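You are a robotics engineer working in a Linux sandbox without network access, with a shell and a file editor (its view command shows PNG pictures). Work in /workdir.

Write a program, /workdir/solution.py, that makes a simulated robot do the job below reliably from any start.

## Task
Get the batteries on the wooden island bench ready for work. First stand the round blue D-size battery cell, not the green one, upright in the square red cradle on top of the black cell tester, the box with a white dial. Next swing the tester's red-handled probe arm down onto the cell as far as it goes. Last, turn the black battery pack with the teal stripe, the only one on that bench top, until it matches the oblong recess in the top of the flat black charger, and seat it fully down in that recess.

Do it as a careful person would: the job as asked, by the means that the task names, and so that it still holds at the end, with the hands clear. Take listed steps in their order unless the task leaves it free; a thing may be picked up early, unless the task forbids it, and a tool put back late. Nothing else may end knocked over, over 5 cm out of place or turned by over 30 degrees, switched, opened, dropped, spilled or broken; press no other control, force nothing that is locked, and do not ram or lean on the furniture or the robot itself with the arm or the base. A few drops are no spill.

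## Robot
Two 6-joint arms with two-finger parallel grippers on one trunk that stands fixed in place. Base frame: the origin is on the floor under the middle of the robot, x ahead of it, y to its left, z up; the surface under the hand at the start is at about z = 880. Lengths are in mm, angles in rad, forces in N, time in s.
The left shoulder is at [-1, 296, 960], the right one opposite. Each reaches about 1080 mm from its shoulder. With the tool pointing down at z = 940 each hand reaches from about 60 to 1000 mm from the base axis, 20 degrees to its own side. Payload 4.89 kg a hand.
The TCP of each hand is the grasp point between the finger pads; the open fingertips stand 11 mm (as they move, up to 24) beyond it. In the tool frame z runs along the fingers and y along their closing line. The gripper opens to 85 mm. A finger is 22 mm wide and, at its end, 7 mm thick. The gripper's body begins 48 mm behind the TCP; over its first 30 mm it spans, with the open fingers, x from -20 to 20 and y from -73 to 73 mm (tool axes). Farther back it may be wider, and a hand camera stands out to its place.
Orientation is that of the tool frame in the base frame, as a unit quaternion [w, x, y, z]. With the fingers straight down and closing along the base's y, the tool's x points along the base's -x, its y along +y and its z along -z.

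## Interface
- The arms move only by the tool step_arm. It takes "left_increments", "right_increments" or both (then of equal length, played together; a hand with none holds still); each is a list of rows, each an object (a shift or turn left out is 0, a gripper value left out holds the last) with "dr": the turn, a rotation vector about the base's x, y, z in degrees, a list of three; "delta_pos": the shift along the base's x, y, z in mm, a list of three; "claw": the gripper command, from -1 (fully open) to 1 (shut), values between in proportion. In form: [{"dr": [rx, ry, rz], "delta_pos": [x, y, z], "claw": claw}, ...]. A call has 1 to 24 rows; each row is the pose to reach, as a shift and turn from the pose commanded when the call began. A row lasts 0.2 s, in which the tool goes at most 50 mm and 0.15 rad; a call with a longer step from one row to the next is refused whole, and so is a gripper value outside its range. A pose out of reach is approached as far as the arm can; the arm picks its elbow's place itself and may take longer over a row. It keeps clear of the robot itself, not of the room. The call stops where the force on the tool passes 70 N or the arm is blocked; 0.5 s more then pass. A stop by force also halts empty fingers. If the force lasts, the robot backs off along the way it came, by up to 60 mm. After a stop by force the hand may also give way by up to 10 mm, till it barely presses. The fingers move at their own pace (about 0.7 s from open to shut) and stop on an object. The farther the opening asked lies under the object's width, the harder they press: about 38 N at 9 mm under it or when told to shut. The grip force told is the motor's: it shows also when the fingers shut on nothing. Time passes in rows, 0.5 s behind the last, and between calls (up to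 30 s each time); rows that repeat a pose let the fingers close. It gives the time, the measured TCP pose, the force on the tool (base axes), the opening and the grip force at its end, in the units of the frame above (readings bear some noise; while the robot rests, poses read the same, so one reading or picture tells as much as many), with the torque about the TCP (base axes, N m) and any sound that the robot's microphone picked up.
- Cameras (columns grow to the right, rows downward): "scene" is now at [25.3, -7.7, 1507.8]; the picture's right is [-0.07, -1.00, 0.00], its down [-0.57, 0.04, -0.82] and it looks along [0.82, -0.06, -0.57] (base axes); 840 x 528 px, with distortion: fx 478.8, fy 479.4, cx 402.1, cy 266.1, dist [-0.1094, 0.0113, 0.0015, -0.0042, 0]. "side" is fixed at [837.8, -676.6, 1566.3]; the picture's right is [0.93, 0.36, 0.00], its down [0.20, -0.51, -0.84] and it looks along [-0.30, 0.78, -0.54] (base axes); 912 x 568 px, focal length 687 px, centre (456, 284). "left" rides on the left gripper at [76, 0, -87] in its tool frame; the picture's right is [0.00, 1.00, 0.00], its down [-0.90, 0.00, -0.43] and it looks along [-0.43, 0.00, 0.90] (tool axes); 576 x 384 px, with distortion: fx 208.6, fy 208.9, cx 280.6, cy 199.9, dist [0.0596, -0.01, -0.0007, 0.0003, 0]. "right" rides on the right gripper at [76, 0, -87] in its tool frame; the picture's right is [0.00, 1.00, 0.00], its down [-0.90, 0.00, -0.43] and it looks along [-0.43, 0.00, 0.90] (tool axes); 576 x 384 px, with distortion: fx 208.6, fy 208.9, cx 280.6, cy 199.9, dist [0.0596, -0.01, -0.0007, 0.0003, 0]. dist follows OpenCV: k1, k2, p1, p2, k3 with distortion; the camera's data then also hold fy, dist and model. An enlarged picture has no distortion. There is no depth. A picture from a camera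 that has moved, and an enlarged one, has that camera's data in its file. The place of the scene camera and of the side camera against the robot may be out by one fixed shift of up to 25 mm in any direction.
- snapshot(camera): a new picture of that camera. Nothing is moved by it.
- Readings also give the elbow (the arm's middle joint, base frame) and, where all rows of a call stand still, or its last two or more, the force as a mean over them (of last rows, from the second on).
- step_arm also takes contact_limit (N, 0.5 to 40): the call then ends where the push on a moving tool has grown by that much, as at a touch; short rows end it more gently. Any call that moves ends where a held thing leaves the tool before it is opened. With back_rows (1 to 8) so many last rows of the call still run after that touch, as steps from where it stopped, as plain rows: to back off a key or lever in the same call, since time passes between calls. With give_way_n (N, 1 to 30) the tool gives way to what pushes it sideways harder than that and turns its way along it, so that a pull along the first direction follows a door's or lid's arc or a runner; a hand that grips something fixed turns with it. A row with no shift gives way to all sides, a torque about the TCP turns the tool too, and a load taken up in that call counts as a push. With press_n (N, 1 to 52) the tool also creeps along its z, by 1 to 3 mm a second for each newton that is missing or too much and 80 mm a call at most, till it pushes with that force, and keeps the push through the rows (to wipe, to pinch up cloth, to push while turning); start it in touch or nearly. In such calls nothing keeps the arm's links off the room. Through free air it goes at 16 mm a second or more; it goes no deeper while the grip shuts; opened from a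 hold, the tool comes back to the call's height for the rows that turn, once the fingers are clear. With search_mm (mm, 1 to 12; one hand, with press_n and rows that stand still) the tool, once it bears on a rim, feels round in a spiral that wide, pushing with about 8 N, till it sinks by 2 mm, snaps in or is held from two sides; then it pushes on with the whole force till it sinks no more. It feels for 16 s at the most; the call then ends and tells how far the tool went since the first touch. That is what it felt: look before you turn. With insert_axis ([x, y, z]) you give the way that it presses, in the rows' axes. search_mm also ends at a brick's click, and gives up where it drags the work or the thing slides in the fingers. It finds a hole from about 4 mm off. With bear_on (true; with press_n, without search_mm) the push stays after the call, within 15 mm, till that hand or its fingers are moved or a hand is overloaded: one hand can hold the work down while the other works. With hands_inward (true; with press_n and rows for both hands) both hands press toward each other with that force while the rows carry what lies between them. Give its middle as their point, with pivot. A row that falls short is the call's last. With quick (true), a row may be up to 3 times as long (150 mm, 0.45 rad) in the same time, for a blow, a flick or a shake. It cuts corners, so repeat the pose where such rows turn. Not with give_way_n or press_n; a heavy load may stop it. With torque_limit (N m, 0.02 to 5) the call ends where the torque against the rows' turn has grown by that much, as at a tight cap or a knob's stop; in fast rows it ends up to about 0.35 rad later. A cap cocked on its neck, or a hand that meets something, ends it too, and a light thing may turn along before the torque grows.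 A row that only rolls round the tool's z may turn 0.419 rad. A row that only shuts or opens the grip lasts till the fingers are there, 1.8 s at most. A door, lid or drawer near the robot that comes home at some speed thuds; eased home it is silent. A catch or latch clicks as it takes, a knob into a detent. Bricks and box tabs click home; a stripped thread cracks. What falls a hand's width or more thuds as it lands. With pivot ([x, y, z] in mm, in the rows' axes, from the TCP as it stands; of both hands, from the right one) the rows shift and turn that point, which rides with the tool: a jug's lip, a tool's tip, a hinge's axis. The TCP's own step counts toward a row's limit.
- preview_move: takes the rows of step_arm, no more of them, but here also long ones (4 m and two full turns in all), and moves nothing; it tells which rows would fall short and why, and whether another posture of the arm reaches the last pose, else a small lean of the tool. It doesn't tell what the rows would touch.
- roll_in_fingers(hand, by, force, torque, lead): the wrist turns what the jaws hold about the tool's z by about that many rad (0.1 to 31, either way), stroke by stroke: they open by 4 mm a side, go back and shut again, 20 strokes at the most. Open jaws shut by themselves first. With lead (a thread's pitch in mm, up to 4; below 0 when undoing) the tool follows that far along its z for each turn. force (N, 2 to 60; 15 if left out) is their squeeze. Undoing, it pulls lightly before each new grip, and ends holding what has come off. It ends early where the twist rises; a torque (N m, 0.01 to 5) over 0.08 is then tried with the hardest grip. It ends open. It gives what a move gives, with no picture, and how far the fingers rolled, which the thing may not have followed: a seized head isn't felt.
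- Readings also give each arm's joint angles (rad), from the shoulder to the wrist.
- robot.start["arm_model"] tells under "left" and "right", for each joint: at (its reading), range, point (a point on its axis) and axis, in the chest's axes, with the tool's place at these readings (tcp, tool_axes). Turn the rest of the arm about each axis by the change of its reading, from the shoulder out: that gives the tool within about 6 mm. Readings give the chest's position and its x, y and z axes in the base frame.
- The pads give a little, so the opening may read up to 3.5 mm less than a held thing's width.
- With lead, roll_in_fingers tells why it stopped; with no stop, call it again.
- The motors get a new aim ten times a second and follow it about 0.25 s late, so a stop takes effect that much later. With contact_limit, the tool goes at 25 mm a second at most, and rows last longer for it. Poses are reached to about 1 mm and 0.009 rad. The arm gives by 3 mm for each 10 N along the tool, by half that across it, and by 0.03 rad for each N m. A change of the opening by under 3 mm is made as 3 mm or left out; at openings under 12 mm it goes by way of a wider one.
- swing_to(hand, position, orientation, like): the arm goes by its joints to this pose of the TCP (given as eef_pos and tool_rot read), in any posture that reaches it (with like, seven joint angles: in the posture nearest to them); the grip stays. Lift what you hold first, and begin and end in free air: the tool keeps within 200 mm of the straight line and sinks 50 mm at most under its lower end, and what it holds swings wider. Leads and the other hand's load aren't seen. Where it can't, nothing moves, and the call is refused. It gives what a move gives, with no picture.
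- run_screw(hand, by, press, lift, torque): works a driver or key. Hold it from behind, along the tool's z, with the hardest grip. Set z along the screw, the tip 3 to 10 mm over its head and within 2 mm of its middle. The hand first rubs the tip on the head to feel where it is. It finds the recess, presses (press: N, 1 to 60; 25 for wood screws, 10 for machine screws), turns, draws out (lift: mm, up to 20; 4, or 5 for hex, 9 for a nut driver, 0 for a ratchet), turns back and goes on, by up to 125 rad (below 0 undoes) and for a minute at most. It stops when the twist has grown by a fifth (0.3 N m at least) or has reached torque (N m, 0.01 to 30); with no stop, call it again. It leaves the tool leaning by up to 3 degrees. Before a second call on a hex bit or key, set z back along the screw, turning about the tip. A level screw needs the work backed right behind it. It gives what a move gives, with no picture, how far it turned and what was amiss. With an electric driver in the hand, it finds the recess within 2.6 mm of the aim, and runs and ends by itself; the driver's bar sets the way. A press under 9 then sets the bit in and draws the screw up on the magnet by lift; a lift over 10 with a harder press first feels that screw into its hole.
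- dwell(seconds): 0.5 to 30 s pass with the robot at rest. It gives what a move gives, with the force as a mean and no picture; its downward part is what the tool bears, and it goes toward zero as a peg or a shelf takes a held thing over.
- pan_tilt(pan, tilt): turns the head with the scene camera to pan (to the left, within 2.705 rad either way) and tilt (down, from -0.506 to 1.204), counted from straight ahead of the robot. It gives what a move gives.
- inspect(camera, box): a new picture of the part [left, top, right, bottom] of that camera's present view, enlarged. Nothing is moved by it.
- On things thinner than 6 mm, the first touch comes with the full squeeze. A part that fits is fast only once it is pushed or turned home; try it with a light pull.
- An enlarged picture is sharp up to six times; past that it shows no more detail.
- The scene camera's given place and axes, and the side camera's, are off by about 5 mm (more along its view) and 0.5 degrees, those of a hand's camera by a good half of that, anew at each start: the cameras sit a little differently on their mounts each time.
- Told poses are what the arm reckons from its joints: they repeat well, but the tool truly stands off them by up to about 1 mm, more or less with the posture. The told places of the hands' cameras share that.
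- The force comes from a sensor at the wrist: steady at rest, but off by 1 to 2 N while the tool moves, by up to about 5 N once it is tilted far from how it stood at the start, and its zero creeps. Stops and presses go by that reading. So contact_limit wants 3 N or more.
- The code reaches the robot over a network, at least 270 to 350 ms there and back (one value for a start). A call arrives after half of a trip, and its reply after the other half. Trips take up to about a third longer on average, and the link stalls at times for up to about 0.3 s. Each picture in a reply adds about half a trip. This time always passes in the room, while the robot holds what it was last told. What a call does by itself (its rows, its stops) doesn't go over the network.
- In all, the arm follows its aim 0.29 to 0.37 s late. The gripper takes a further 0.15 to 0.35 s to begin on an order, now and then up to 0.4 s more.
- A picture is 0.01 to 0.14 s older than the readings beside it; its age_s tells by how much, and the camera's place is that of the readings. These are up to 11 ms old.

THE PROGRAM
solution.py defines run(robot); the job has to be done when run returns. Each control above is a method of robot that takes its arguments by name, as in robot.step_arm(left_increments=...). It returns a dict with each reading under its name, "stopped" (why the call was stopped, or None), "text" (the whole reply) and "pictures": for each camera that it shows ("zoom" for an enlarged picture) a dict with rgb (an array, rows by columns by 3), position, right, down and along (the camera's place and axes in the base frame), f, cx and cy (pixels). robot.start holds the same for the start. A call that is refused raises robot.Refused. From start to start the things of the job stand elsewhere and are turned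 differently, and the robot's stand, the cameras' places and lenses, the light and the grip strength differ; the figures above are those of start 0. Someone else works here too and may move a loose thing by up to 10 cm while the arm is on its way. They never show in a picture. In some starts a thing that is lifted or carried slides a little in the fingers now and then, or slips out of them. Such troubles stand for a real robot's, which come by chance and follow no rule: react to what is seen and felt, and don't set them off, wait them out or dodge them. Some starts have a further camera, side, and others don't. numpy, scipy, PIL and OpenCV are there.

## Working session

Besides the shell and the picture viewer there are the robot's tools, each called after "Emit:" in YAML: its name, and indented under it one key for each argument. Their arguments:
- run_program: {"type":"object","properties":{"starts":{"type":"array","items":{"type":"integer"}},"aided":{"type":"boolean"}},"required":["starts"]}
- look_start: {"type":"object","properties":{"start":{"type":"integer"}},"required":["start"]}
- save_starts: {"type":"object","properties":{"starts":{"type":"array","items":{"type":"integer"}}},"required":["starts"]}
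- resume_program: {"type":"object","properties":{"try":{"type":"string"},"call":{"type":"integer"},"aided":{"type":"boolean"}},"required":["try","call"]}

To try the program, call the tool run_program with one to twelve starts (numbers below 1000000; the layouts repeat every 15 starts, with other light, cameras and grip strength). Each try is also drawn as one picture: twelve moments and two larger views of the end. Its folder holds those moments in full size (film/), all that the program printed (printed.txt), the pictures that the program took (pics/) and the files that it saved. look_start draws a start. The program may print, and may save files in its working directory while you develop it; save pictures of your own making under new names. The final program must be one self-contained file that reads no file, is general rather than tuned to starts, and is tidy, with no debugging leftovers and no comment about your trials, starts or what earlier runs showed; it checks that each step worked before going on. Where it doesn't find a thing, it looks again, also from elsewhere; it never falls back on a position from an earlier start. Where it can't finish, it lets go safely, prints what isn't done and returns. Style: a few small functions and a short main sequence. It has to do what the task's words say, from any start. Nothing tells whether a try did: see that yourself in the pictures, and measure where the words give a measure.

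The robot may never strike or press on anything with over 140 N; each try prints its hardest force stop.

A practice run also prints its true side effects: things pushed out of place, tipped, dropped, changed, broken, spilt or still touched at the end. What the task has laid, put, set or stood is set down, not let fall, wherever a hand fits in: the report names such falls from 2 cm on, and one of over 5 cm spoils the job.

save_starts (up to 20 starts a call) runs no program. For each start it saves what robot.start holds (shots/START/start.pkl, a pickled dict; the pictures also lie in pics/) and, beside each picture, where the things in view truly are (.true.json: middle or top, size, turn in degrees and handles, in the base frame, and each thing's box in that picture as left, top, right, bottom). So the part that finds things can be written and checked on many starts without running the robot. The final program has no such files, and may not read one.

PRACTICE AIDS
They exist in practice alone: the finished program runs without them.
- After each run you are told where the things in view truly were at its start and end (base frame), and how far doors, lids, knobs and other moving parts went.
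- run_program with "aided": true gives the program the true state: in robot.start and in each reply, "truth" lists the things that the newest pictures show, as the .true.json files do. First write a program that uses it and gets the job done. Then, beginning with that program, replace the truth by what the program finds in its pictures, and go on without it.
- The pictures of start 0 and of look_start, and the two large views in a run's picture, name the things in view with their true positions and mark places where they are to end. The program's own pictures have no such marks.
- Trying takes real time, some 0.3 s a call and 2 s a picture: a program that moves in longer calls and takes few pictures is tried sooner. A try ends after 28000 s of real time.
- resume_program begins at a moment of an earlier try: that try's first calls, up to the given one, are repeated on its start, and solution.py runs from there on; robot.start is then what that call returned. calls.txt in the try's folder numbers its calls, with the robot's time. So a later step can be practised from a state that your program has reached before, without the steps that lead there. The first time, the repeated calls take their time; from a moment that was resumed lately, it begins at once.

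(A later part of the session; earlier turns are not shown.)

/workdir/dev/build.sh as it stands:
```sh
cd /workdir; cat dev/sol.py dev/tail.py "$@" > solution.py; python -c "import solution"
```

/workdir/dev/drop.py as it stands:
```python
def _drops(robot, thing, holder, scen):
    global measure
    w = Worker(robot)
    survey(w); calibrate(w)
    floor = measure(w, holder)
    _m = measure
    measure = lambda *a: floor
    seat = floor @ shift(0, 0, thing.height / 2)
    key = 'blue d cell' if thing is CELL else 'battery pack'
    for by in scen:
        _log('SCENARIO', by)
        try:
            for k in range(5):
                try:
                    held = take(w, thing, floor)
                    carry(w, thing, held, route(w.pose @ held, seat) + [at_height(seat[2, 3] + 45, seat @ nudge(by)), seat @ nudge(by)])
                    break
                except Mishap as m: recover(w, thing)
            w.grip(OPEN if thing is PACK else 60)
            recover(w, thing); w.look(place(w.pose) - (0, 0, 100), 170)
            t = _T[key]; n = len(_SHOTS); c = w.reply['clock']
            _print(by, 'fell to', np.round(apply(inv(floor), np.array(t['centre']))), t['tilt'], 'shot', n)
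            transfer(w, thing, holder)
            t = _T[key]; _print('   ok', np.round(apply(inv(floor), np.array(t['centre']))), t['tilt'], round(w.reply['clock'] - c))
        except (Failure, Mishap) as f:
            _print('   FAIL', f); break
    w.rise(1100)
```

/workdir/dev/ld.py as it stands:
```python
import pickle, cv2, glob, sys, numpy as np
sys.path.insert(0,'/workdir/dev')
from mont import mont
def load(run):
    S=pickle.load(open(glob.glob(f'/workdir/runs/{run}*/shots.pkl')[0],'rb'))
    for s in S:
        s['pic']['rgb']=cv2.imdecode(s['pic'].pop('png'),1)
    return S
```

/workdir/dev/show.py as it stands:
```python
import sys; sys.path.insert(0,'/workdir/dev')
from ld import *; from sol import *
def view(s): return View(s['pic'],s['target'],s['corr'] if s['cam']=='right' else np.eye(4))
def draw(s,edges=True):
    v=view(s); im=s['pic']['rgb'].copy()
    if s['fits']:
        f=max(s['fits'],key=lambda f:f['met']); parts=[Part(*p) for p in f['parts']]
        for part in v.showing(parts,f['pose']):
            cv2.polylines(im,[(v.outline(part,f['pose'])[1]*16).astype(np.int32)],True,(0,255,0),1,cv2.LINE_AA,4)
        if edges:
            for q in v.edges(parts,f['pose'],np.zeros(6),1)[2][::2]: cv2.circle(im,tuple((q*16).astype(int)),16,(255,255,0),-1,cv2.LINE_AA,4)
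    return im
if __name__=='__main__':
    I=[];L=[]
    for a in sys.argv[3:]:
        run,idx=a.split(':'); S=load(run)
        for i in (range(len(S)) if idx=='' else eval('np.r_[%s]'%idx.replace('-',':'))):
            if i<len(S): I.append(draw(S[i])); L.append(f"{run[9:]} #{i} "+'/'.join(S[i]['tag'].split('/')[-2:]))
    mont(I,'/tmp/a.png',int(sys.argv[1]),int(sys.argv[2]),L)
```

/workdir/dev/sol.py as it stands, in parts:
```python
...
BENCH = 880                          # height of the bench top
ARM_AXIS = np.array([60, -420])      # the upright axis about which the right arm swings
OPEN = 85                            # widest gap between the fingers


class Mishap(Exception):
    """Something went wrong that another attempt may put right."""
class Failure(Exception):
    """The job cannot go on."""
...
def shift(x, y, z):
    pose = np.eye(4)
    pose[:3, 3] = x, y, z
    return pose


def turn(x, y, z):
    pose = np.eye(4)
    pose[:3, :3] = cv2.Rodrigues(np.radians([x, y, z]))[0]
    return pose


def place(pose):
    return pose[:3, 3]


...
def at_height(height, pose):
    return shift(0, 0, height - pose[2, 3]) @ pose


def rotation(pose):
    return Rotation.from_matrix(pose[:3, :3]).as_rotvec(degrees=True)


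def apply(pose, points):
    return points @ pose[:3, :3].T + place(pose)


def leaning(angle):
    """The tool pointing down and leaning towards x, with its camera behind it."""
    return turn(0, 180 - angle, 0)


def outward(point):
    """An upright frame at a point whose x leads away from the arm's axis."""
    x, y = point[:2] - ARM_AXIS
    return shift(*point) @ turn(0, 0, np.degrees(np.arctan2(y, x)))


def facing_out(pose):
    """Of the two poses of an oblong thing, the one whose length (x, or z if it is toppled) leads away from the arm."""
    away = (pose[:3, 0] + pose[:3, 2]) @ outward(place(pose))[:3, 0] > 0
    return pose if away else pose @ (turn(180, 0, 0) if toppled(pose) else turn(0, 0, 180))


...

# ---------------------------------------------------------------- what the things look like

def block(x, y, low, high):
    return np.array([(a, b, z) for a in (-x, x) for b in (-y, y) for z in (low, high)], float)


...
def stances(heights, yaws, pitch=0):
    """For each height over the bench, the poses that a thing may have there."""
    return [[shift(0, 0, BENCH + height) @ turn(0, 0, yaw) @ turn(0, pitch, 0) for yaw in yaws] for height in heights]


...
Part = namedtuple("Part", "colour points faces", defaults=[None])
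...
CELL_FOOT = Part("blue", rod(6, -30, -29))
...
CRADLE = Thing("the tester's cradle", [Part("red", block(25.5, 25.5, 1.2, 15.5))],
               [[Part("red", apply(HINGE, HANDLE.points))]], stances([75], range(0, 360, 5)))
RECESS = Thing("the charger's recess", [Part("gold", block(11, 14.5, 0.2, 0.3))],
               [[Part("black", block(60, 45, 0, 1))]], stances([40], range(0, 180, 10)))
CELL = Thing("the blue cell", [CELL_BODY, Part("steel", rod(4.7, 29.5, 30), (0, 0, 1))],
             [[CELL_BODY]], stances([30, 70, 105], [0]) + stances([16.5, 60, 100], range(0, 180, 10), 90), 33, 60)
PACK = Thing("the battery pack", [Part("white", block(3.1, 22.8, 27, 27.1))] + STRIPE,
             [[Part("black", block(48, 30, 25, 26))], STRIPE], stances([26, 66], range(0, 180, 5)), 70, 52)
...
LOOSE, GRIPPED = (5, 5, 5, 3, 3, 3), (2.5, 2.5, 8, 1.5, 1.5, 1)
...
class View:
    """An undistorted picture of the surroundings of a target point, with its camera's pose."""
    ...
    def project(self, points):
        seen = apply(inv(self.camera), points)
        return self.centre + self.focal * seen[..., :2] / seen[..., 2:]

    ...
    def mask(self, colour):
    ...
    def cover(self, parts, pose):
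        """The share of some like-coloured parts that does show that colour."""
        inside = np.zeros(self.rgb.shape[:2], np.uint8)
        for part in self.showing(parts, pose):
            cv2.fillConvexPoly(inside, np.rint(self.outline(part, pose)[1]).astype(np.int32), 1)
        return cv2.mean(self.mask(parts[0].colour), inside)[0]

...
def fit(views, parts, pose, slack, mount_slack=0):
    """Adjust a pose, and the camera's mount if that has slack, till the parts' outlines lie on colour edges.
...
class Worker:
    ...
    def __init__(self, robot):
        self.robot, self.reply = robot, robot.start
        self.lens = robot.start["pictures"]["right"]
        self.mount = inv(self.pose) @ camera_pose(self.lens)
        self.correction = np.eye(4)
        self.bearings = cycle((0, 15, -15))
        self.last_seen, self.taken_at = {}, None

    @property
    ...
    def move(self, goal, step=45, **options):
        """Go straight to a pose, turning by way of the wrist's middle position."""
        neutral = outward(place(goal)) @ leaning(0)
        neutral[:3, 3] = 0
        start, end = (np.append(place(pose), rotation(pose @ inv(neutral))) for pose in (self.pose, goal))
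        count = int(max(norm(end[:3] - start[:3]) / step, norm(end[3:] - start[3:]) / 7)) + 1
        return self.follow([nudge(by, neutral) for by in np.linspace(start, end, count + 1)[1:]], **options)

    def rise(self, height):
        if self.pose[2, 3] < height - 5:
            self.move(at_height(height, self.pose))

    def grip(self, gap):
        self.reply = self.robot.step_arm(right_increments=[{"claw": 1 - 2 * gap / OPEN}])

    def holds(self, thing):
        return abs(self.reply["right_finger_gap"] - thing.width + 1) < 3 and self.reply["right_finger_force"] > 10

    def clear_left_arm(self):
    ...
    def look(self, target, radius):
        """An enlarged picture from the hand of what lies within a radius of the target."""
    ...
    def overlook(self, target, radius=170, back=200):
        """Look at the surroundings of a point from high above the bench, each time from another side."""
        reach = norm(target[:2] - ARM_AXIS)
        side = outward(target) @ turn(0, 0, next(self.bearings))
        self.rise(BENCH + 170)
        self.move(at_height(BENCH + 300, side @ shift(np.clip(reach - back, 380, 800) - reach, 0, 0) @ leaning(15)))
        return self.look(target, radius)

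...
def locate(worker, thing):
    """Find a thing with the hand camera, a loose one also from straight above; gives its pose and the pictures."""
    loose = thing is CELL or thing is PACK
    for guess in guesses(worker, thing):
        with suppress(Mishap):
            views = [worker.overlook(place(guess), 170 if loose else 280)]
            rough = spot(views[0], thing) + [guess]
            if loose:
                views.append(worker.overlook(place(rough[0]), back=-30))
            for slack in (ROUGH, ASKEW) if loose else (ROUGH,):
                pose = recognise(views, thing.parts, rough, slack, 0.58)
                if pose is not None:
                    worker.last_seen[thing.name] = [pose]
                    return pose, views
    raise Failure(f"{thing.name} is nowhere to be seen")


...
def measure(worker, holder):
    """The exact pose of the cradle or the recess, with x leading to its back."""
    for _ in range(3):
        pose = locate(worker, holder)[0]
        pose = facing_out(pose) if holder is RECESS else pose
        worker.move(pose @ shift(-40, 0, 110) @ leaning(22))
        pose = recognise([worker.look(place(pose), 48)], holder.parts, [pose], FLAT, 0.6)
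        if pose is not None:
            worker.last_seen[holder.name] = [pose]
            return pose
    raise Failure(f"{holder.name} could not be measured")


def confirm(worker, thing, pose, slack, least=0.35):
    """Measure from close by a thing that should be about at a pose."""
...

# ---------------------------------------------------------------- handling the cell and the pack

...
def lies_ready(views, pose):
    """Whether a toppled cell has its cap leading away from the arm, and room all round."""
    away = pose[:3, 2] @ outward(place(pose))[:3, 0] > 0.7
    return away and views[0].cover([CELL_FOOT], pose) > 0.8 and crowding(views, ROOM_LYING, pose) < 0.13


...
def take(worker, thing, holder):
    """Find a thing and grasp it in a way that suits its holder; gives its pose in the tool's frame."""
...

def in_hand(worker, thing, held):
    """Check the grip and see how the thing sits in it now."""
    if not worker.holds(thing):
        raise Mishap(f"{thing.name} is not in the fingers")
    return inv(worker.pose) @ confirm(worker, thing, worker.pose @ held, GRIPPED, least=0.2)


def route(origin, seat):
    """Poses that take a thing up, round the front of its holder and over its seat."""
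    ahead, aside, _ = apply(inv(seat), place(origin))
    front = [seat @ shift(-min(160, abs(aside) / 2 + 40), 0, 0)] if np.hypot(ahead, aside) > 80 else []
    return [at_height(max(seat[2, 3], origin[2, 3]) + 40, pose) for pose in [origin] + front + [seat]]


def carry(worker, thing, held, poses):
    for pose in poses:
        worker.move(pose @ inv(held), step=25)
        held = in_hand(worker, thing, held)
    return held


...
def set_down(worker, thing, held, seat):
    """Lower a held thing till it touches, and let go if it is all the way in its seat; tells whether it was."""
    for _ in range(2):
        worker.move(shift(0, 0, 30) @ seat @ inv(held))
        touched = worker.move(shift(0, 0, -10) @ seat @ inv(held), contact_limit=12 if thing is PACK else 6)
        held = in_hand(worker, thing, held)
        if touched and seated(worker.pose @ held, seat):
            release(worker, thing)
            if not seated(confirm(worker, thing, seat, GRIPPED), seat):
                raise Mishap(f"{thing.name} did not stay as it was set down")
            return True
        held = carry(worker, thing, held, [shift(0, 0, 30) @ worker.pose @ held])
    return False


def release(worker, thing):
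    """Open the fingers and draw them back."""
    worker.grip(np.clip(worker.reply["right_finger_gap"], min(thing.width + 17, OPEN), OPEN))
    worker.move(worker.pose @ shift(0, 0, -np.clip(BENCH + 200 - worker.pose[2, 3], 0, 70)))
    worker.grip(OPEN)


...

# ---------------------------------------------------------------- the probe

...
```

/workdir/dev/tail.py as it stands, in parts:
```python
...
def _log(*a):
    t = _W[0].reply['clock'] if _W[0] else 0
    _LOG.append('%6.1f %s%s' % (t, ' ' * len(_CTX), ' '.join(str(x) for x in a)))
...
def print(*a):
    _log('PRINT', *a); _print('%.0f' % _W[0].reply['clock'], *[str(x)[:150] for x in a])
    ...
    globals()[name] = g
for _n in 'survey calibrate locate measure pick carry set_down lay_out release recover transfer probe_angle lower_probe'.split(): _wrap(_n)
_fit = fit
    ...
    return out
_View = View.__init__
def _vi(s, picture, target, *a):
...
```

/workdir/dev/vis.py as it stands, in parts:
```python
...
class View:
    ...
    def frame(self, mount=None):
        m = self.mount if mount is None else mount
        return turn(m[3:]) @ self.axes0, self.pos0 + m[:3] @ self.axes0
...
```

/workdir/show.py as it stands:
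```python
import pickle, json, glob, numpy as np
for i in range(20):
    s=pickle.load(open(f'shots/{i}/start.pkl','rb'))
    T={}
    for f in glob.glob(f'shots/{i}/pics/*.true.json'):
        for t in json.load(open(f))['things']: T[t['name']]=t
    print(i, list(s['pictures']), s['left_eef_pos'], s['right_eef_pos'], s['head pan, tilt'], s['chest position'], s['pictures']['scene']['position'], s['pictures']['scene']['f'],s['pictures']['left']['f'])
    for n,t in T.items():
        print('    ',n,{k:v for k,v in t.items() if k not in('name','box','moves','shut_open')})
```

Emit:
run_program:
  starts: [61,65]
  aided: true

```text
start 61: the program ran to its end; ended at 370 s after 242 calls; force stops 0; side effects: cell tester probe was not taken as far as it goes; picture: runs/014_start61/film.png
truly, at the start (base frame, mm): blue d cell middle [637.0, -228.0, 910.0], turned 40.0 degrees; cell tester cradle top [824.0, -25.0, 955.0], turned -45.0 degrees; cell tester probe middle [853.0, 4.0, 1100.0], turned to 0.0 degrees (shut 0.0, open 90.0); battery pack middle [554.0, 2.0, 906.0], turned 131.0 degrees; charger dock top [677.0, 111.0, 920.0], turned -45.0 degrees
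truly, at the end (base frame, mm): blue d cell middle [828.0, -25.0, 985.0], turned 27.0 degrees; cell tester cradle top [824.0, -25.0, 955.0], turned -45.0 degrees; cell tester probe middle [853.0, 4.0, 1100.0], turned to 0.0 degrees (shut 0.0, open 90.0); battery pack middle [554.0, 2.0, 906.0], turned 131.0 degrees; charger dock top [677.0, 111.0, 920.0], turned -45.0 degrees; cell test button middle [764.0, -35.0, 962.0], slid to -0.0 (shut 0.0, open 5.0); cell tester middle [812.0, -37.0, 952.0], turned -45.0 degrees; green d cell middle [711.0, -208.0, 910.0], turned -45.0 degrees; soldering station middle [994.0, -166.0, 927.0], turned -45.0 degrees; pack charger middle [682.0, 117.0, 906.0], turned -45.0 degrees; pack charger plug middle [902.0, 209.0, 1010.0], turned -45.0 degrees; pack charger cord middle [835.0, 180.0, 919.0]; soldering station switch middle [964.0, -246.0, 919.0], turned to -0.0 degrees (shut 0.0, open 50.0); trailer lamp board middle [810.0, -307.0, 889.0], turned -45.0 degrees; soldering station cord middle [1119.0, -105.0, 921.0]; soldering iron middle [1008.0, -321.0, 920.0], turned -45.0 degrees
truly, parts that move: cell tester probe turns from 0 (shut) to 90 (open) degrees: 0 at the start, 0 to 0 on the way, 0 at the end; cell test button slides from 0 (shut) to 5 (open) mm: -0 at the start, -0 to -0 on the way, -0 at the end; batteries drawer slides from 0 (shut) to 336 (open) mm: 0 at the start, 0 to 0 on the way, 0 at the end; soldering station switch turns from 0 (shut) to 50 (open) degrees: -0 at the start, -0 to -0 on the way, -0 at the end
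(0, 0, 25, 0, 0, 0) fell to [ 3. -4. 30.] 0 shot 19
90 Starting over: the blue cell was moved
111 Starting over: the blue cell was moved
130 Starting over: the blue cell was moved
149 Starting over: the blue cell was moved
168 Starting over: the blue cell was moved
189 Starting over: the blue cell was moved
209 Starting over: the blue cell was moved
228 Starting over: the blue cell was moved
246 Starting over: the blue cell was moved
266 Starting over: the blue cell was moved
284 Starting over: the blue cell was moved
304 Starting over: the blue cell was moved
326 Starting over: the blue cell was moved
345 Starting over: the blue cell was moved
364 Starting over: the blue cell was moved
   FAIL the blue cell would not go into the tester's cradle

start 65: the program ran to its end; ended at 614 s after 374 calls; force stops 2, the hardest at 70 N; side effects: cell tester probe was not taken as far as it goes; picture: runs/014_start65/film.png
truly, at the start (base frame, mm): blue d cell middle [735.0, -146.0, 910.0], turned -156.0 degrees; cell tester cradle top [824.0, -25.0, 955.0], turned -45.0 degrees; cell tester probe middle [853.0, 4.0, 1100.0], turned to 0.0 degrees (shut 0.0, open 90.0); battery pack middle [487.0, -81.0, 906.0], turned 78.0 degrees; charger dock top [677.0, 111.0, 920.0], turned -45.0 degrees
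truly, at the end (base frame, mm): blue d cell middle [807.0, -127.0, 896.0], turned 59.0 degrees; cell tester cradle top [824.0, -24.0, 955.0], turned -44.0 degrees; cell tester probe middle [852.0, 5.0, 1100.0], turned to 0.1 degrees (shut 0.0, open 90.0); battery pack middle [487.0, -81.0, 906.0], turned 78.0 degrees; charger dock top [677.0, 111.0, 920.0], turned -45.0 degrees; cell test button middle [764.0, -35.0, 962.0], slid to -0.0 (shut 0.0, open 5.0); cell tester middle [812.0, -36.0, 952.0], turned -44.0 degrees; green d cell middle [711.0, -209.0, 910.0], turned -45.0 degrees; soldering station middle [993.0, -166.0, 927.0], turned -45.0 degrees; soldering station switch middle [964.0, -247.0, 919.0], turned to -0.0 degrees (shut 0.0, open 50.0); trailer lamp board middle [810.0, -308.0, 889.0], turned -45.0 degrees; reel of solder wire middle [857.0, -379.0, 894.0], turned -140.0 degrees; pack charger middle [682.0, 117.0, 906.0], turned -45.0 degrees; soldering iron middle [1008.0, -321.0, 920.0], turned -45.0 degrees; pack charger cord middle [835.0, 180.0, 919.0]; soldering station cord middle [1119.0, -105.0, 921.0]
truly, parts that move: cell tester probe turns from 0 (shut) to 90 (open) degrees: 0 at the start, 0 to 0.1 on the way, 0.1 at the end; cell test button slides from 0 (shut) to 5 (open) mm: -0 at the start, -0 to -0 on the way, -0 at the end; batteries drawer slides from 0 (shut) to 336 (open) mm: 0 at the start, 0 to 0 on the way, 0 at the end; soldering station switch turns from 0 (shut) to 50 (open) degrees: -0 at the start, -0 to -0 on the way, -0 at the end
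(0, 0, 25, 0, 0, 0) fell to [-2. -1. 30.] 0 shot 19
   ok [-0.  0. 30.] 0 51
(-8, 6, 35, 0, 0, 0) fell to [-0. -1. 30.] 0 shot 44
   ok [ 1.  0. 30.] 0 54
(-130, 0, 30, 0, -25, 0) fell to [-161.    2.  -58.] 90 shot 77
295 Starting over: the blue cell is not where it should be
320 Starting over: a place is out of reach
342 Starting over: a place is out of reach
364 Starting over: a place is out of reach
386 Starting over: a place is out of reach
408 Starting over: a place is out of reach
430 Starting over: a place is out of reach
451 Starting over: a place is out of reach
473 Starting over: a place is out of reach
495 Starting over: a place is out of reach
519 Starting over: stopped in row 2 (right hand): the force on the tool passed its limit at 70 N (the readings are from after the stop); the commanded pos
541 Starting over: a place is out of reach
563 Starting over: stopped in row 2 (right hand): the force on the tool passed its limit at 70 N (the readings are from after the stop); the commanded pos
585 Starting over: a place is out of reach
609 Starting over: a place is out of reach
   FAIL the blue cell would not go into the tester's cradle
```

```bash
cd /workdir && awk '$1>66 && $1<112' runs/014_start61/log.txt | grep -v "met 0.[0-3]" | cut -c1-180; echo; awk '$1>270 && $1<345' runs/014_start65/log.txt | grep -v "met 0.[0-3]" | cut -c1-220;  python dev/show.py 4 480 014_start61:20-24 014_start65:78-86
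```

```text
  67.5  #17 carry:cell blue met 0.76 cov 0.77 (822.9 -23.6 1010.1 yaw 45.3 tilt 0.5) moved 0.1 err [-1.1  0.4  0.1] tilt 0
  79.1   #20 transfer:cell/locate:cell blue met 0.75 cov 0.81 (827.2 -24.4 985.0 yaw -1.8 tilt 0.0) moved 9.2 err [-0.8  0.6  0. ] tilt 0
  85.7   #21 transfer:cell/pick:cell blue met 0.82 cov 0.77 (828.5 -23.4 984.4 yaw 45.4 tilt 1.3) moved 1.8 err [ 0.5  1.6 -0.6] tilt 0
  85.7   arm None [827.9, -23.8, 997.4] [-0.3, -0.2, 0.3] 56.4 []
  89.5   #22 transfer:cell/pick:cell blue met 0.76 cov 0.83 (832.3 -18.3 982.8 yaw 45.4 tilt 2.1) moved 6.5 err [ 4.3  6.7 -2.2] tilt 0
  89.5   RAISE pick:cell the blue cell was moved
  89.5  PRINT Starting over: the blue cell was moved
  99.8   #24 transfer:cell/locate:cell blue met 0.43 cov 0.60 (837.2 -18.5 980.0 yaw 29.9 tilt 90.0) moved 4.1 err [ 9.2  6.5 -5. ] tilt 0
  99.8   #24 transfer:cell/locate:cell blue met 0.80 cov 0.72 (827.2 -24.2 985.0 yaw -1.2 tilt 0.0) moved 6.2 err [-0.8  0.8  0. ] tilt 0
 106.6   #25 transfer:cell/pick:cell blue met 0.82 cov 0.77 (828.6 -23.3 984.4 yaw 45.3 tilt 1.5) moved 1.7 err [ 0.6  1.7 -0.6] tilt 0
 106.6   arm None [828.7, -23.9, 997.4] [0.1, -1.1, -0.1] 56.4 []
 110.6   #26 transfer:cell/pick:cell blue met 0.76 cov 0.83 (832.3 -18.5 983.0 yaw 45.3 tilt 2.0) moved 6.2 err [ 4.3  6.5 -2. ] tilt 0
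 110.6   RAISE pick:cell the blue cell was moved
 110.6  PRINT Starting over: the blue cell was moved

 270.8  #74 carry:cell blue met 0.60 cov 0.65 (733.0 -117.5 1029.8 yaw 44.8 tilt 24.9) moved 0.9 err [-0.  -1.5 -0.2] tilt 24
 272.6  #75 carry:cell blue met 0.54 cov 0.65 (732.2 -116.9 1015.5 yaw 44.6 tilt 25.2) moved 0.6 err [ 0.2 -0.9  0.5] tilt 25
 272.6 arm None [728.8, -119.7, 1026.6] [0.8, -0.7, -0.1] 60.0 ['heard: thud']
 285.0   #78 transfer:cell/locate:cell blue met 0.89 cov 0.72 (710.2 -138.0 896.5 yaw 44.1 tilt 90.0) moved 4.5 err [ 1.2  0.  -0.5] tilt 90
 295.3    RAISE pick:cell the blue cell is not where it should be
 295.3  PRINT Starting over: the blue cell is not where it should be
 306.7   #82 transfer:cell/locate:cell blue met 0.83 cov 0.53 (807.6 -128.8 896.5 yaw 148.4 tilt 90.0) moved 9.5 err [ 0.6 -1.8  0.5] tilt 90
 319.5    RAISE pick:cell a place is out of reach
 319.5  PRINT Starting over: a place is out of reach
 323.8    RAISE release:cell a place is out of reach
 330.2   #85 transfer:cell/locate:cell blue met 0.79 cov 0.53 (807.5 -128.8 896.5 yaw 148.4 tilt 90.0) moved 9.9 err [ 0.5 -1.8  0.5] tilt 90
 341.7    RAISE pick:cell a place is out of reach
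 341.7  PRINT Starting over: a place is out of reach
```

View /tmp/a.png

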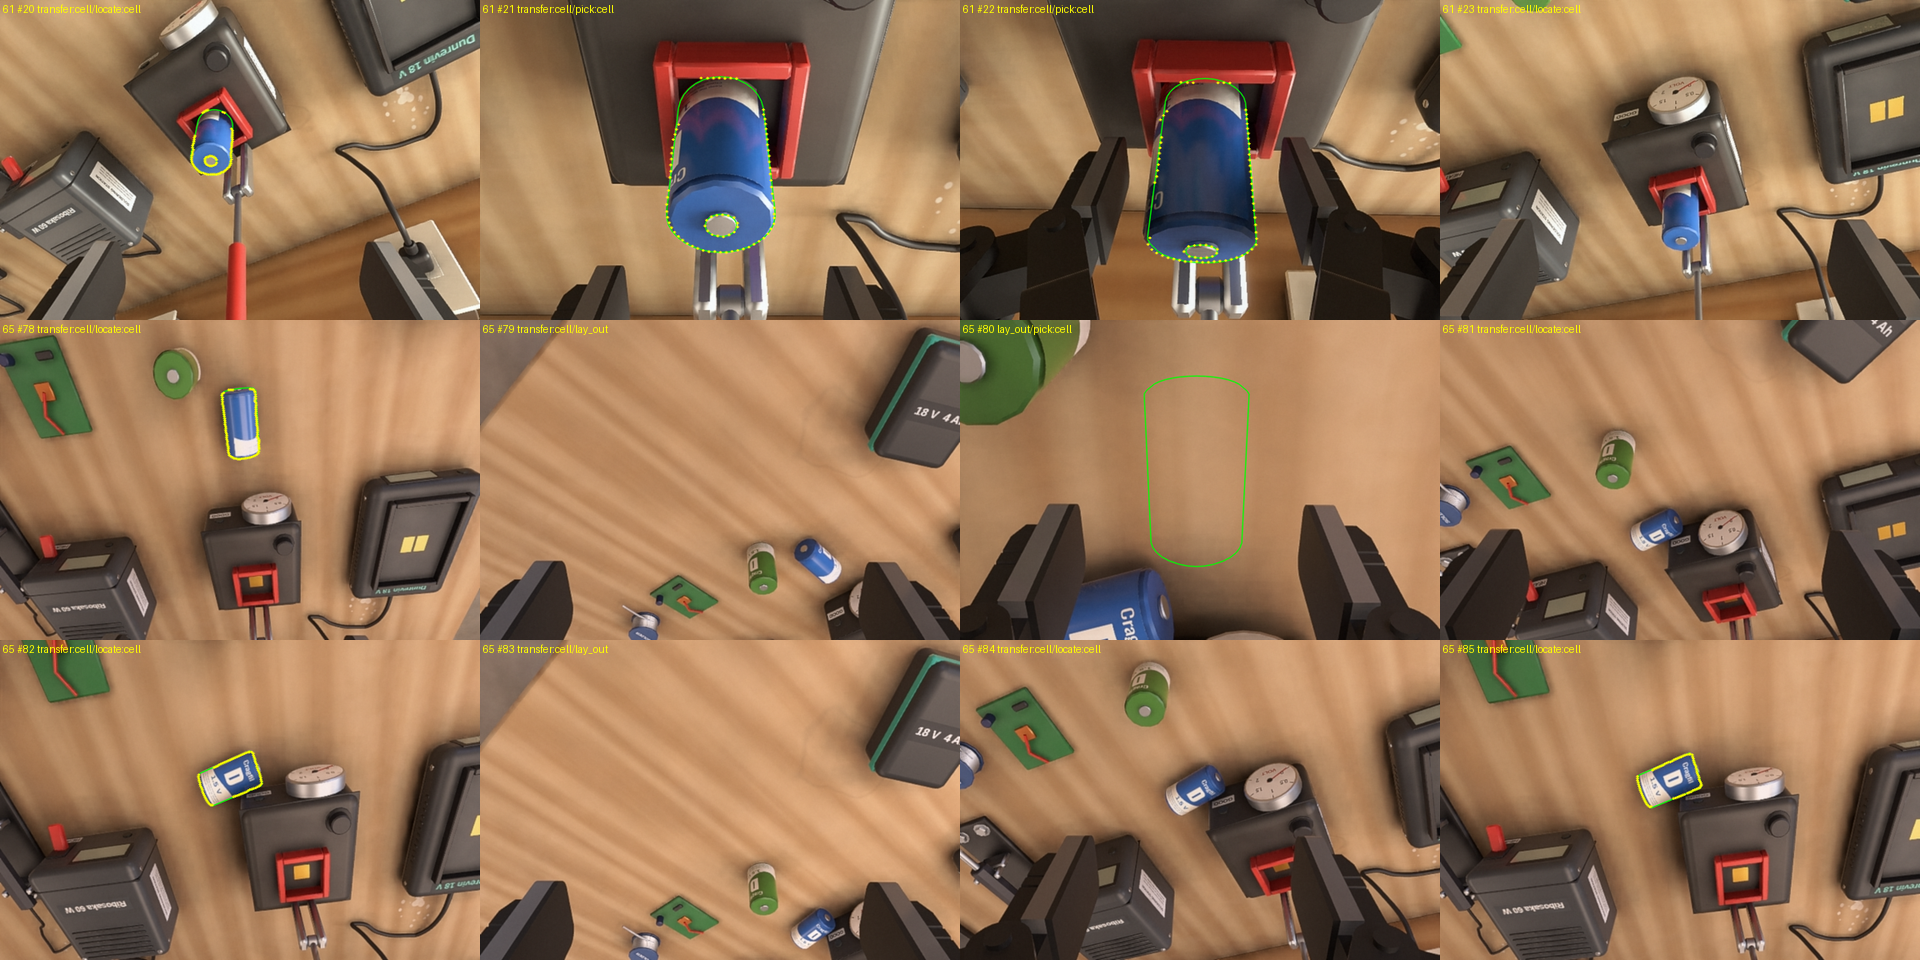

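```bash
cd /workdir && awk '$2>305 && $2<331' runs/014_start65/calls.txt | tr '\n' ';'; ls runs/014_start65; awk '$1>500' runs/014_start65/log.txt | grep "arm " | cut -c1-400
```

```text
207 306.7 s step_arm;208 307.1 s inspect;209 311.1 s step_arm;210 311.4 s inspect;211 315.6 s step_arm;212 318.1 s step_arm;213 319.5 s step_arm;214 322.3 s step_arm;215 323.8 s step_arm;216 325.0 s step_arm;217 327.6 s step_arm;218 327.9 s inspect;219 330.2 s step_arm;220 330.6 s inspect;calls.txt
film
film.png
log.txt
pics
printed.txt
shots.pkl
solution.py
 517.2    arm stopped in row 2 (right hand): the force on the tool passed its limit at 70 N (the readings are from after the stop); the commanded pose is now the measured one [803.5, -126.0, 974.6] [-0.7, -1.6, 3.0] 56.8 []
 561.6    arm stopped in row 2 (right hand): the force on the tool passed its limit at 70 N (the readings are from after the stop); the commanded pose is now the measured one [803.2, -126.4, 974.7] [-1.3, -0.6, 2.9] 56.4 []
```

View /workdir/runs/014_start65/film.png

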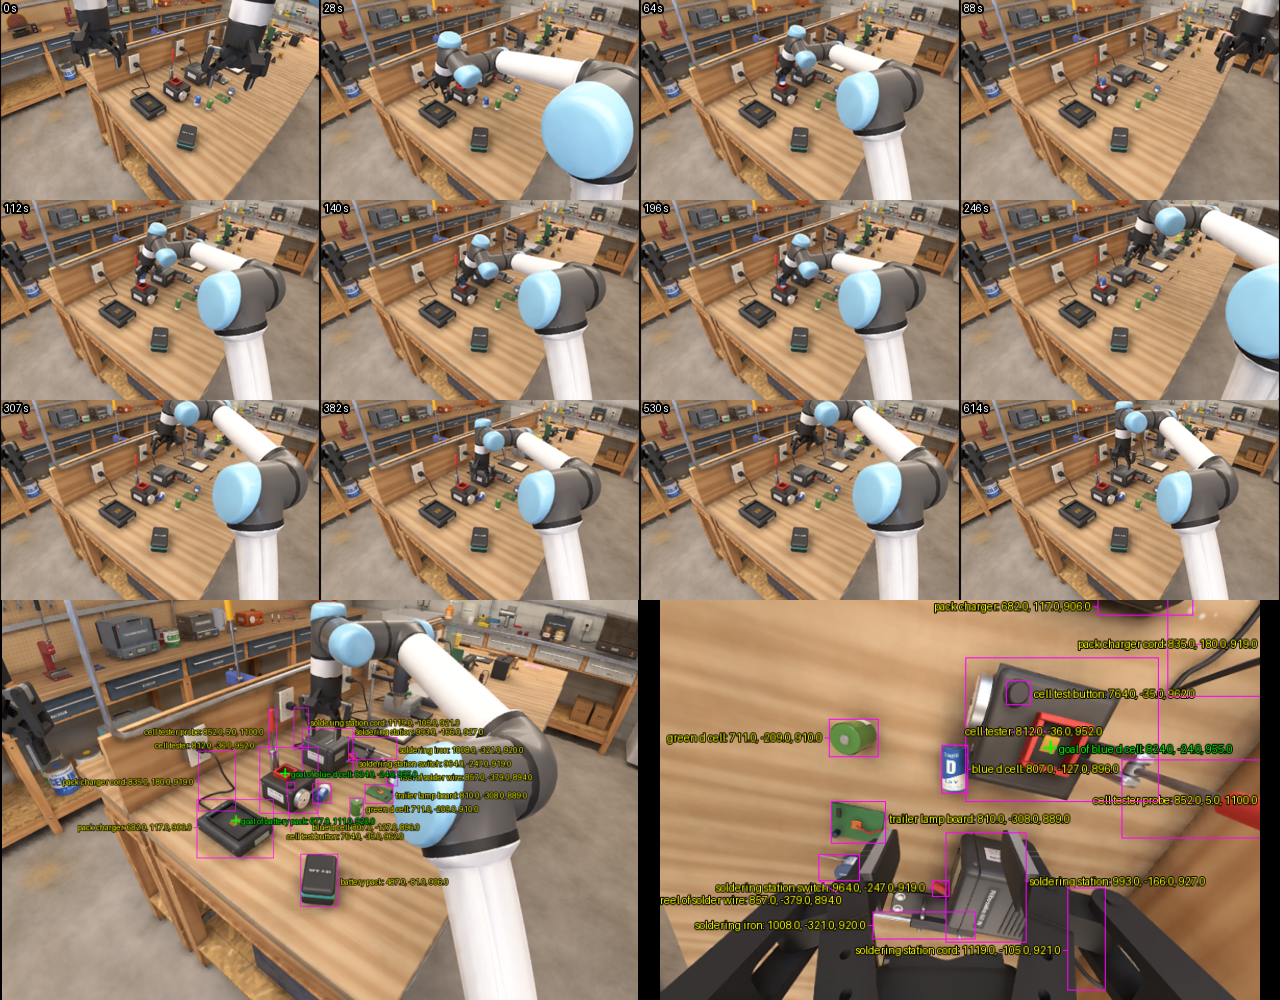

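```bash
cd /workdir && python - <<'EOF'
s=open('dev/sol.py').read()
def rep(a,b,n=1):
    global s
    assert s.count(a)==n,(a,s.count(a))
    s=s.replace(a,b)
rep('''OPEN = 85 ''','''CLUTTER = BENCH + 95                 # top of the things that stand on it, save the raised probe
OPEN = 85 ''')
s=s.replace('''ARM_AXIS = np.array([60, -420])      # the upright axis about which the right arm swings
CLUTTER = BENCH + 95                 # top of the things that stand on it, save the raised probe
''','''CLUTTER = BENCH + 95                 # top of the things that stand on it, save the raised probe
ARM_AXIS = np.array([60, -420])      # the upright axis about which the right arm swings
''')
a=s.index('def facing_out'); b=s.index('# ---------------------------------------------------------------- what the things')
s=s[:a]+'''def outwardness(pose, direction):
    """How nearly a direction in a pose's frame leads away from the arm's axis, from -1 to 1."""
    return pose[:3, :3] @ direction @ outward(place(pose))[:3, 0]


def toppled(pose):
    return pose[2, 2] < 0.7


def facing_out(pose):
    """Of the two poses of an oblong thing, the one whose x, or z if it is toppled, leads away from the arm."""
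    length, half_turn = ((0, 0, 1), turn(180, 0, 0)) if toppled(pose) else ((1, 0, 0), turn(0, 0, 180))
    return pose if outwardness(pose, length) > 0 else pose @ half_turn


'''+s[b:]
rep('''        self.last_seen, self.taken_at = {}, None
''','''        self.last_seen, self.blocked, self.taken_at = {}, [], None
''')
rep('''    def holds(self, thing):
        return abs(self.reply["right_finger_gap"] - thing.width + 1) < 3 and self.reply["right_finger_force"] > 10
''','''    def holds(self):
        return self.reply["right_finger_gap"] > 28 and self.reply["right_finger_force"] > 10

    def release(self):
        """Let go and draw the fingers back."""
        if self.holds():
            self.grip(min(self.reply["right_finger_gap"] + 18, OPEN))
        self.move(self.pose @ shift(0, 0, -np.clip(BENCH + 200 - self.pose[2, 3], 0, 70)))
        self.grip(OPEN)
''')
rep('''                    worker.last_seen[thing.name] = [pose]
                    return pose, views''','''                    worker.last_seen[thing.name] = [pose]
                    return (pose if thing is CRADLE else facing_out(pose)), views''')
rep('''        pose = facing_out(pose) if holder is RECESS else pose
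''','')
a=s.index('# ---------------------------------------------------------------- handling the cell'); b=s.index('def in_hand(')
s=s[:a]+'''# ---------------------------------------------------------------- grasping

# A way to take a thing: its pose, the tool's pose in its frame, and the gap to come down with.
Grasp = namedtuple("Grasp", "pose tool gap")

# Points round the hand in the tool's frame: (out from the pad, z) beside a finger, and (x, y, z) at body and camera.
FINGER = (2, 8), (8, 8), (2, -7), (8, -7), (15, -7), (22, -12), (29, -12), (32, -32), (42, -37)
BODY = [(x, y, z) for x, z in ((-30, -50), (30, -50), (-45, -85), (70, -60), (100, -70)) for y in (-30, 0, 30)]


def grasps(thing, pose, holder):
    """The ways of taking a thing from which it can go into its holder, the best first."""
    if thing is PACK:
        return [Grasp(pose, shift(along, 0, 11) @ leaning(15), OPEN) for along in (0, -10, 10, -20, 20)]
    if toppled(pose):
        return [Grasp(pose, shift(-11, 0, 17) @ leaning(55), 56)]
    pose = pose @ turn(0, 0, rotation(inv(pose) @ holder)[2])
    yaws = sorted(range(-90, 61, 10), key=abs) if pose[2, 3] < CLUTTER else [0]
    return [Grasp(pose @ turn(0, 0, yaw), shift(0, 0, 13) @ leaning(22), 56) for yaw in yaws]


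def crowding(views, grasp):
    """How many points round the hand would come down where no picture shows bare wood behind them."""
    fingers = [(x, side * (grasp.gap / 2 + out), z) for x in (-20, -7, 7, 20) for side in (-1, 1) for out, z in FINGER]
    points = apply(grasp.pose @ grasp.tool, np.array(fingers + BODY))
    bare = [map_coordinates(view.mask("wood"), view.project(points).T[::-1], order=0) for view in views]
    return np.sum(~np.any(bare, axis=0) & (points[:, 2] < CLUTTER))


def roomiest(worker, views, choices):
    """The grasp with the most room, if possible not one that was blocked before."""
    def cost(rank, grasp):
        offsets = [inv(tool) @ grasp.pose @ grasp.tool for tool in worker.blocked]
        tried = sum(norm(place(offset)) < 7 and norm(rotation(offset)) < 25 for offset in offsets)
        return crowding(views, grasp) + 20 * tried + rank / 5

    return min(enumerate(choices), key=lambda ranked: cost(*ranked))[1]


def pick(worker, thing, grasp):
    """Grasp a thing once it keeps still; gives its pose in the tool's frame."""
    pose, tool, gap = grasp
    hover = max((pose @ tool)[2, 3] + 55, CLUTTER + 20)
    worker.move(at_height(hover + 60, pose @ tool))
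    worker.grip(gap)
    for _ in range(4):
        worker.move(at_height(hover, pose @ tool))
        before, pose = pose, confirm(worker, thing, pose, LOOSE)
        if norm(place(pose) - place(before)) < 3:
            break
    else:
        raise Mishap(f"{thing.name} does not keep still")
    if worker.move(pose @ tool, contact_limit=6):
        worker.blocked.append(pose @ tool)
        raise Mishap(f"the fingers met something beside {thing.name}")
    before, pose = pose, confirm(worker, thing, pose, GRIPPED)
    if norm(place(pose) - place(before)) > 6:
        raise Mishap(f"{thing.name} was moved")
    worker.grip(0)
    worker.taken_at = worker.pose
    return in_hand(worker, thing, inv(worker.pose) @ pose)


'''+s[b:]
rep('''    if not worker.holds(thing):''','''    if not worker.holds():''')
rep('''def route(origin, seat):''','''# ---------------------------------------------------------------- carrying and setting down

def route(origin, seat):''')
rep('''            release(worker, thing)
            if not seated''','''            worker.release()
            if not seated''')
a=s.index('def release(worker'); b=s.index('# ---------------------------------------------------------------- the probe')
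s=s[:a]+'''def lies_ready(views, pose, cradle):
    """Whether a toppled cell has its cap leading away from the arm, and room for the hand that will right it."""
    aligned = outwardness(pose, (0, 0, 1)) > 0.7 and views[0].cover([CELL_FOOT], pose) > 0.8
    return aligned and crowding(views, grasps(CELL, pose, cradle)[0]) < 3


def bare_spot(worker, cradle):
    """The pose for a lying cell where the bench before the tester is clearest."""
    spots = [at_height(BENCH + CELL.width / 2, outward(apply(cradle, (-ahead, aside, 0))))
             for ahead in (340, 310, 370, 280) for aside in (0, -50, 50, -100, 100)]
    view, room = worker.overlook(place(spots[0])), Part("wood", block(80, 70, -16, 0) + (30, 0, 0))
    return max(spots, key=lambda pose: view.cover([room], pose)) @ turn(0, 90, 0)


def lay_out(worker, views, pose, cradle):
    """Take a toppled cell by its sides or its ends and lay it in the open, its cap leading away from the arm."""
    choices = [Grasp(pose @ turn(flip, 0, 0), shift(-10, 0, 0) @ leaning(90) @ turn(0, 0, roll), gap)
               for roll, gap in ((0, 56), (90, 80)) for flip in (0, 180)]
    choices = [grasp for grasp in choices if outwardness(grasp.pose @ grasp.tool, (-1, 0, 0)) > -0.7]
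    goal, height = bare_spot(worker, cradle), max(pose[2, 3], BENCH + 60) + 35
    held = pick(worker, CELL, roomiest(worker, views, choices))
    held = carry(worker, CELL, held, [at_height(height, worker.pose @ held), at_height(height, goal)])
    if worker.look(place(worker.pose), 50).cover([CELL_FOOT], worker.pose @ held) < 0.8:
        goal = goal @ turn(-150, 0, 0)
    if not set_down(worker, CELL, held, goal):
        raise Mishap(f"{CELL.name} could not be laid down")


def recover(worker, thing):
    """Get the hand empty and clear, putting back first whatever it still holds."""
    with suppress(Mishap):
        if worker.holds():
            worker.rise(BENCH + 170)
            worker.move(at_height(BENCH + 170, worker.taken_at), step=25)
            worker.move(shift(0, 0, -10) @ worker.taken_at, contact_limit=6)
    worker.last_seen[thing.name].insert(0, shift(*place(worker.pose)[:2], 0) @ thing.stances[0][0])
    with suppress(Mishap):
        worker.release()


def transfer(worker, thing, holder):
    """Bring a thing into its holder, starting over after a slip or a miss; gives the holder's pose."""
    floor = measure(worker, holder)
    for _ in range(15):
        try:
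            pose, views = locate(worker, thing)
            if toppled(pose) and not lies_ready(views, pose, floor):
                lay_out(worker, views, pose, floor)
                continue
            seat = floor @ shift(0, 0, thing.height / 2)
            held = pick(worker, thing, roomiest(worker, views, grasps(thing, pose, floor)))
            held = carry(worker, thing, held, route(worker.pose @ held, seat))
            if set_down(worker, thing, held, seat):
                return floor
            recover(worker, thing)
            floor = measure(worker, holder)
        except Mishap as mishap:
            print(f"Starting over: {mishap}")
            recover(worker, thing)
    raise Failure(f"{thing.name} would not go into {holder.name}")


'''+s[b:]
open('dev/sol.py','w').write(s)
t=open('dev/tail.py').read()
t=t.replace(" lay_out release "," lay_out ")
t=t.replace("_View = View.__init__","""_roomiest = roomiest
def roomiest(worker, views, choices):
    g = _roomiest(worker, views, choices)
    _log('room', [int(crowding(views, c)) for c in choices], 'took', [c is g for c in choices].index(True))
    return g
_View = View.__init__""")
open('dev/tail.py','w').write(t)
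d=open('dev/drop.py').read()
d=d.replace("held = take(w, thing, floor)","pose, views = locate(w, thing); held = pick(w, thing, roomiest(w, views, grasps(thing, pose, floor)))")
open('dev/drop.py','w').write(d)
EOF
cat > /tmp/t.py <<'EOF'
import sys; sys.path.insert(0,'/workdir/dev')
from show import *
S=load('014_start61')
for i in (22,26):
    f=S[i]['fits'][0]; met,p,_=fit([view(S[i])],CELL.parts,f['guess'],GRIPPED); print(met, place(p)-place(f['guess']))
S=load('014_start65'); V=[view(S[81]),view(S[82])]
pose=facing_out(max(S[82]['fits'],key=lambda f:f['met'])['pose'])
for roll,gap in ((0,56),(90,80)):
    for flip in (0,180):
        g=Grasp(pose @ turn(flip, 0, 0), shift(-10, 0, 0) @ leaning(90) @ turn(0, 0, roll), gap)
        print(roll,flip,crowding(V,g),outwardness(g.pose@g.tool,(-1,0,0)))
goal=outward(np.array([600,-420,896.]))@turn(0,90,0)
for gl in (goal,goal@turn(-150,0,0)):
    for roll in (0,90): x=-(gl@leaning(90)@turn(0,0,roll))[:3,0]; print(roll,np.degrees(np.arctan2(x[1],x[0])))
for r,i in (('70',9),('73',9),('83',9),('86',9),('85',14),('84',9),('74',9),('70',23),('73',23),('83',23),('86',23),('84',33)):
    S=load('013_start'+r); V=[view(S[i-1]),view(S[i])]; th=CELL if 'cell' in S[i]['tag'] else PACK
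    pose=facing_out(max(S[i]['fits'],key=lambda f:f['met'])['pose'])
    G=grasps(th,pose,shift(824,-25,955)@turn(0,0,45))
    if th is CELL: G.sort(key=lambda g:rotation(g.pose)[2])
    print(r,S[i]['tag'],[int(crowding(V,g)) for g in G])
EOF
python /tmp/t.py
```

```text
0.7745098039215687 [0.3003403  0.36113128 0.10898508]
0.7352941176470589 [0.46153228 0.46987318 0.1253995 ]
0 0 16 0.6029477456100741
0 180 16 -0.6029477456100742
90 0 4 -0.7977806816812059
90 180 3 0.7977806816812057
0 -0.0
90 -90.0
0 150.0
90 60.00000000000001
70 transfer:cell/locate:cell [6, 7, 6, 6, 5, 4, 0, 0, 0, 1, 2, 2, 2, 0, 0, 0]
73 transfer:cell/locate:cell [0, 0, 1, 1, 2, 5, 4, 2, 4, 0, 4, 4, 5, 4, 2, 0]
83 transfer:cell/locate:cell [4, 4, 4, 0, 1, 3, 3, 3, 4, 2, 2, 0, 0, 2, 3, 4]
86 transfer:cell/locate:cell [1, 2, 2, 2, 0, 0, 0, 0, 0, 0, 1, 2, 2, 4, 4, 1]
85 transfer:cell/locate:cell [2, 3, 3, 7, 10, 10, 10, 10, 6, 4, 0, 0, 2, 3, 2, 4]
84 transfer:cell/locate:cell [3, 6, 4, 6, 5, 3, 0, 2, 2, 4, 4, 4, 3, 1, 1, 0]
74 transfer:cell/locate:cell [0, 1, 1, 2, 3, 2, 2, 2, 1, 1, 2, 1, 2, 0, 1, 0]
70 transfer:pack/locate:pack [2, 3, 2, 1, 2]
73 transfer:pack/locate:pack [4, 4, 3, 2, 3]
83 transfer:pack/locate:pack [4, 3, 4, 1, 5]
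86 transfer:pack/locate:pack [6, 3, 8, 2, 11]
84 transfer:pack/locate:pack [3, 4, 2, 1, 4]
```

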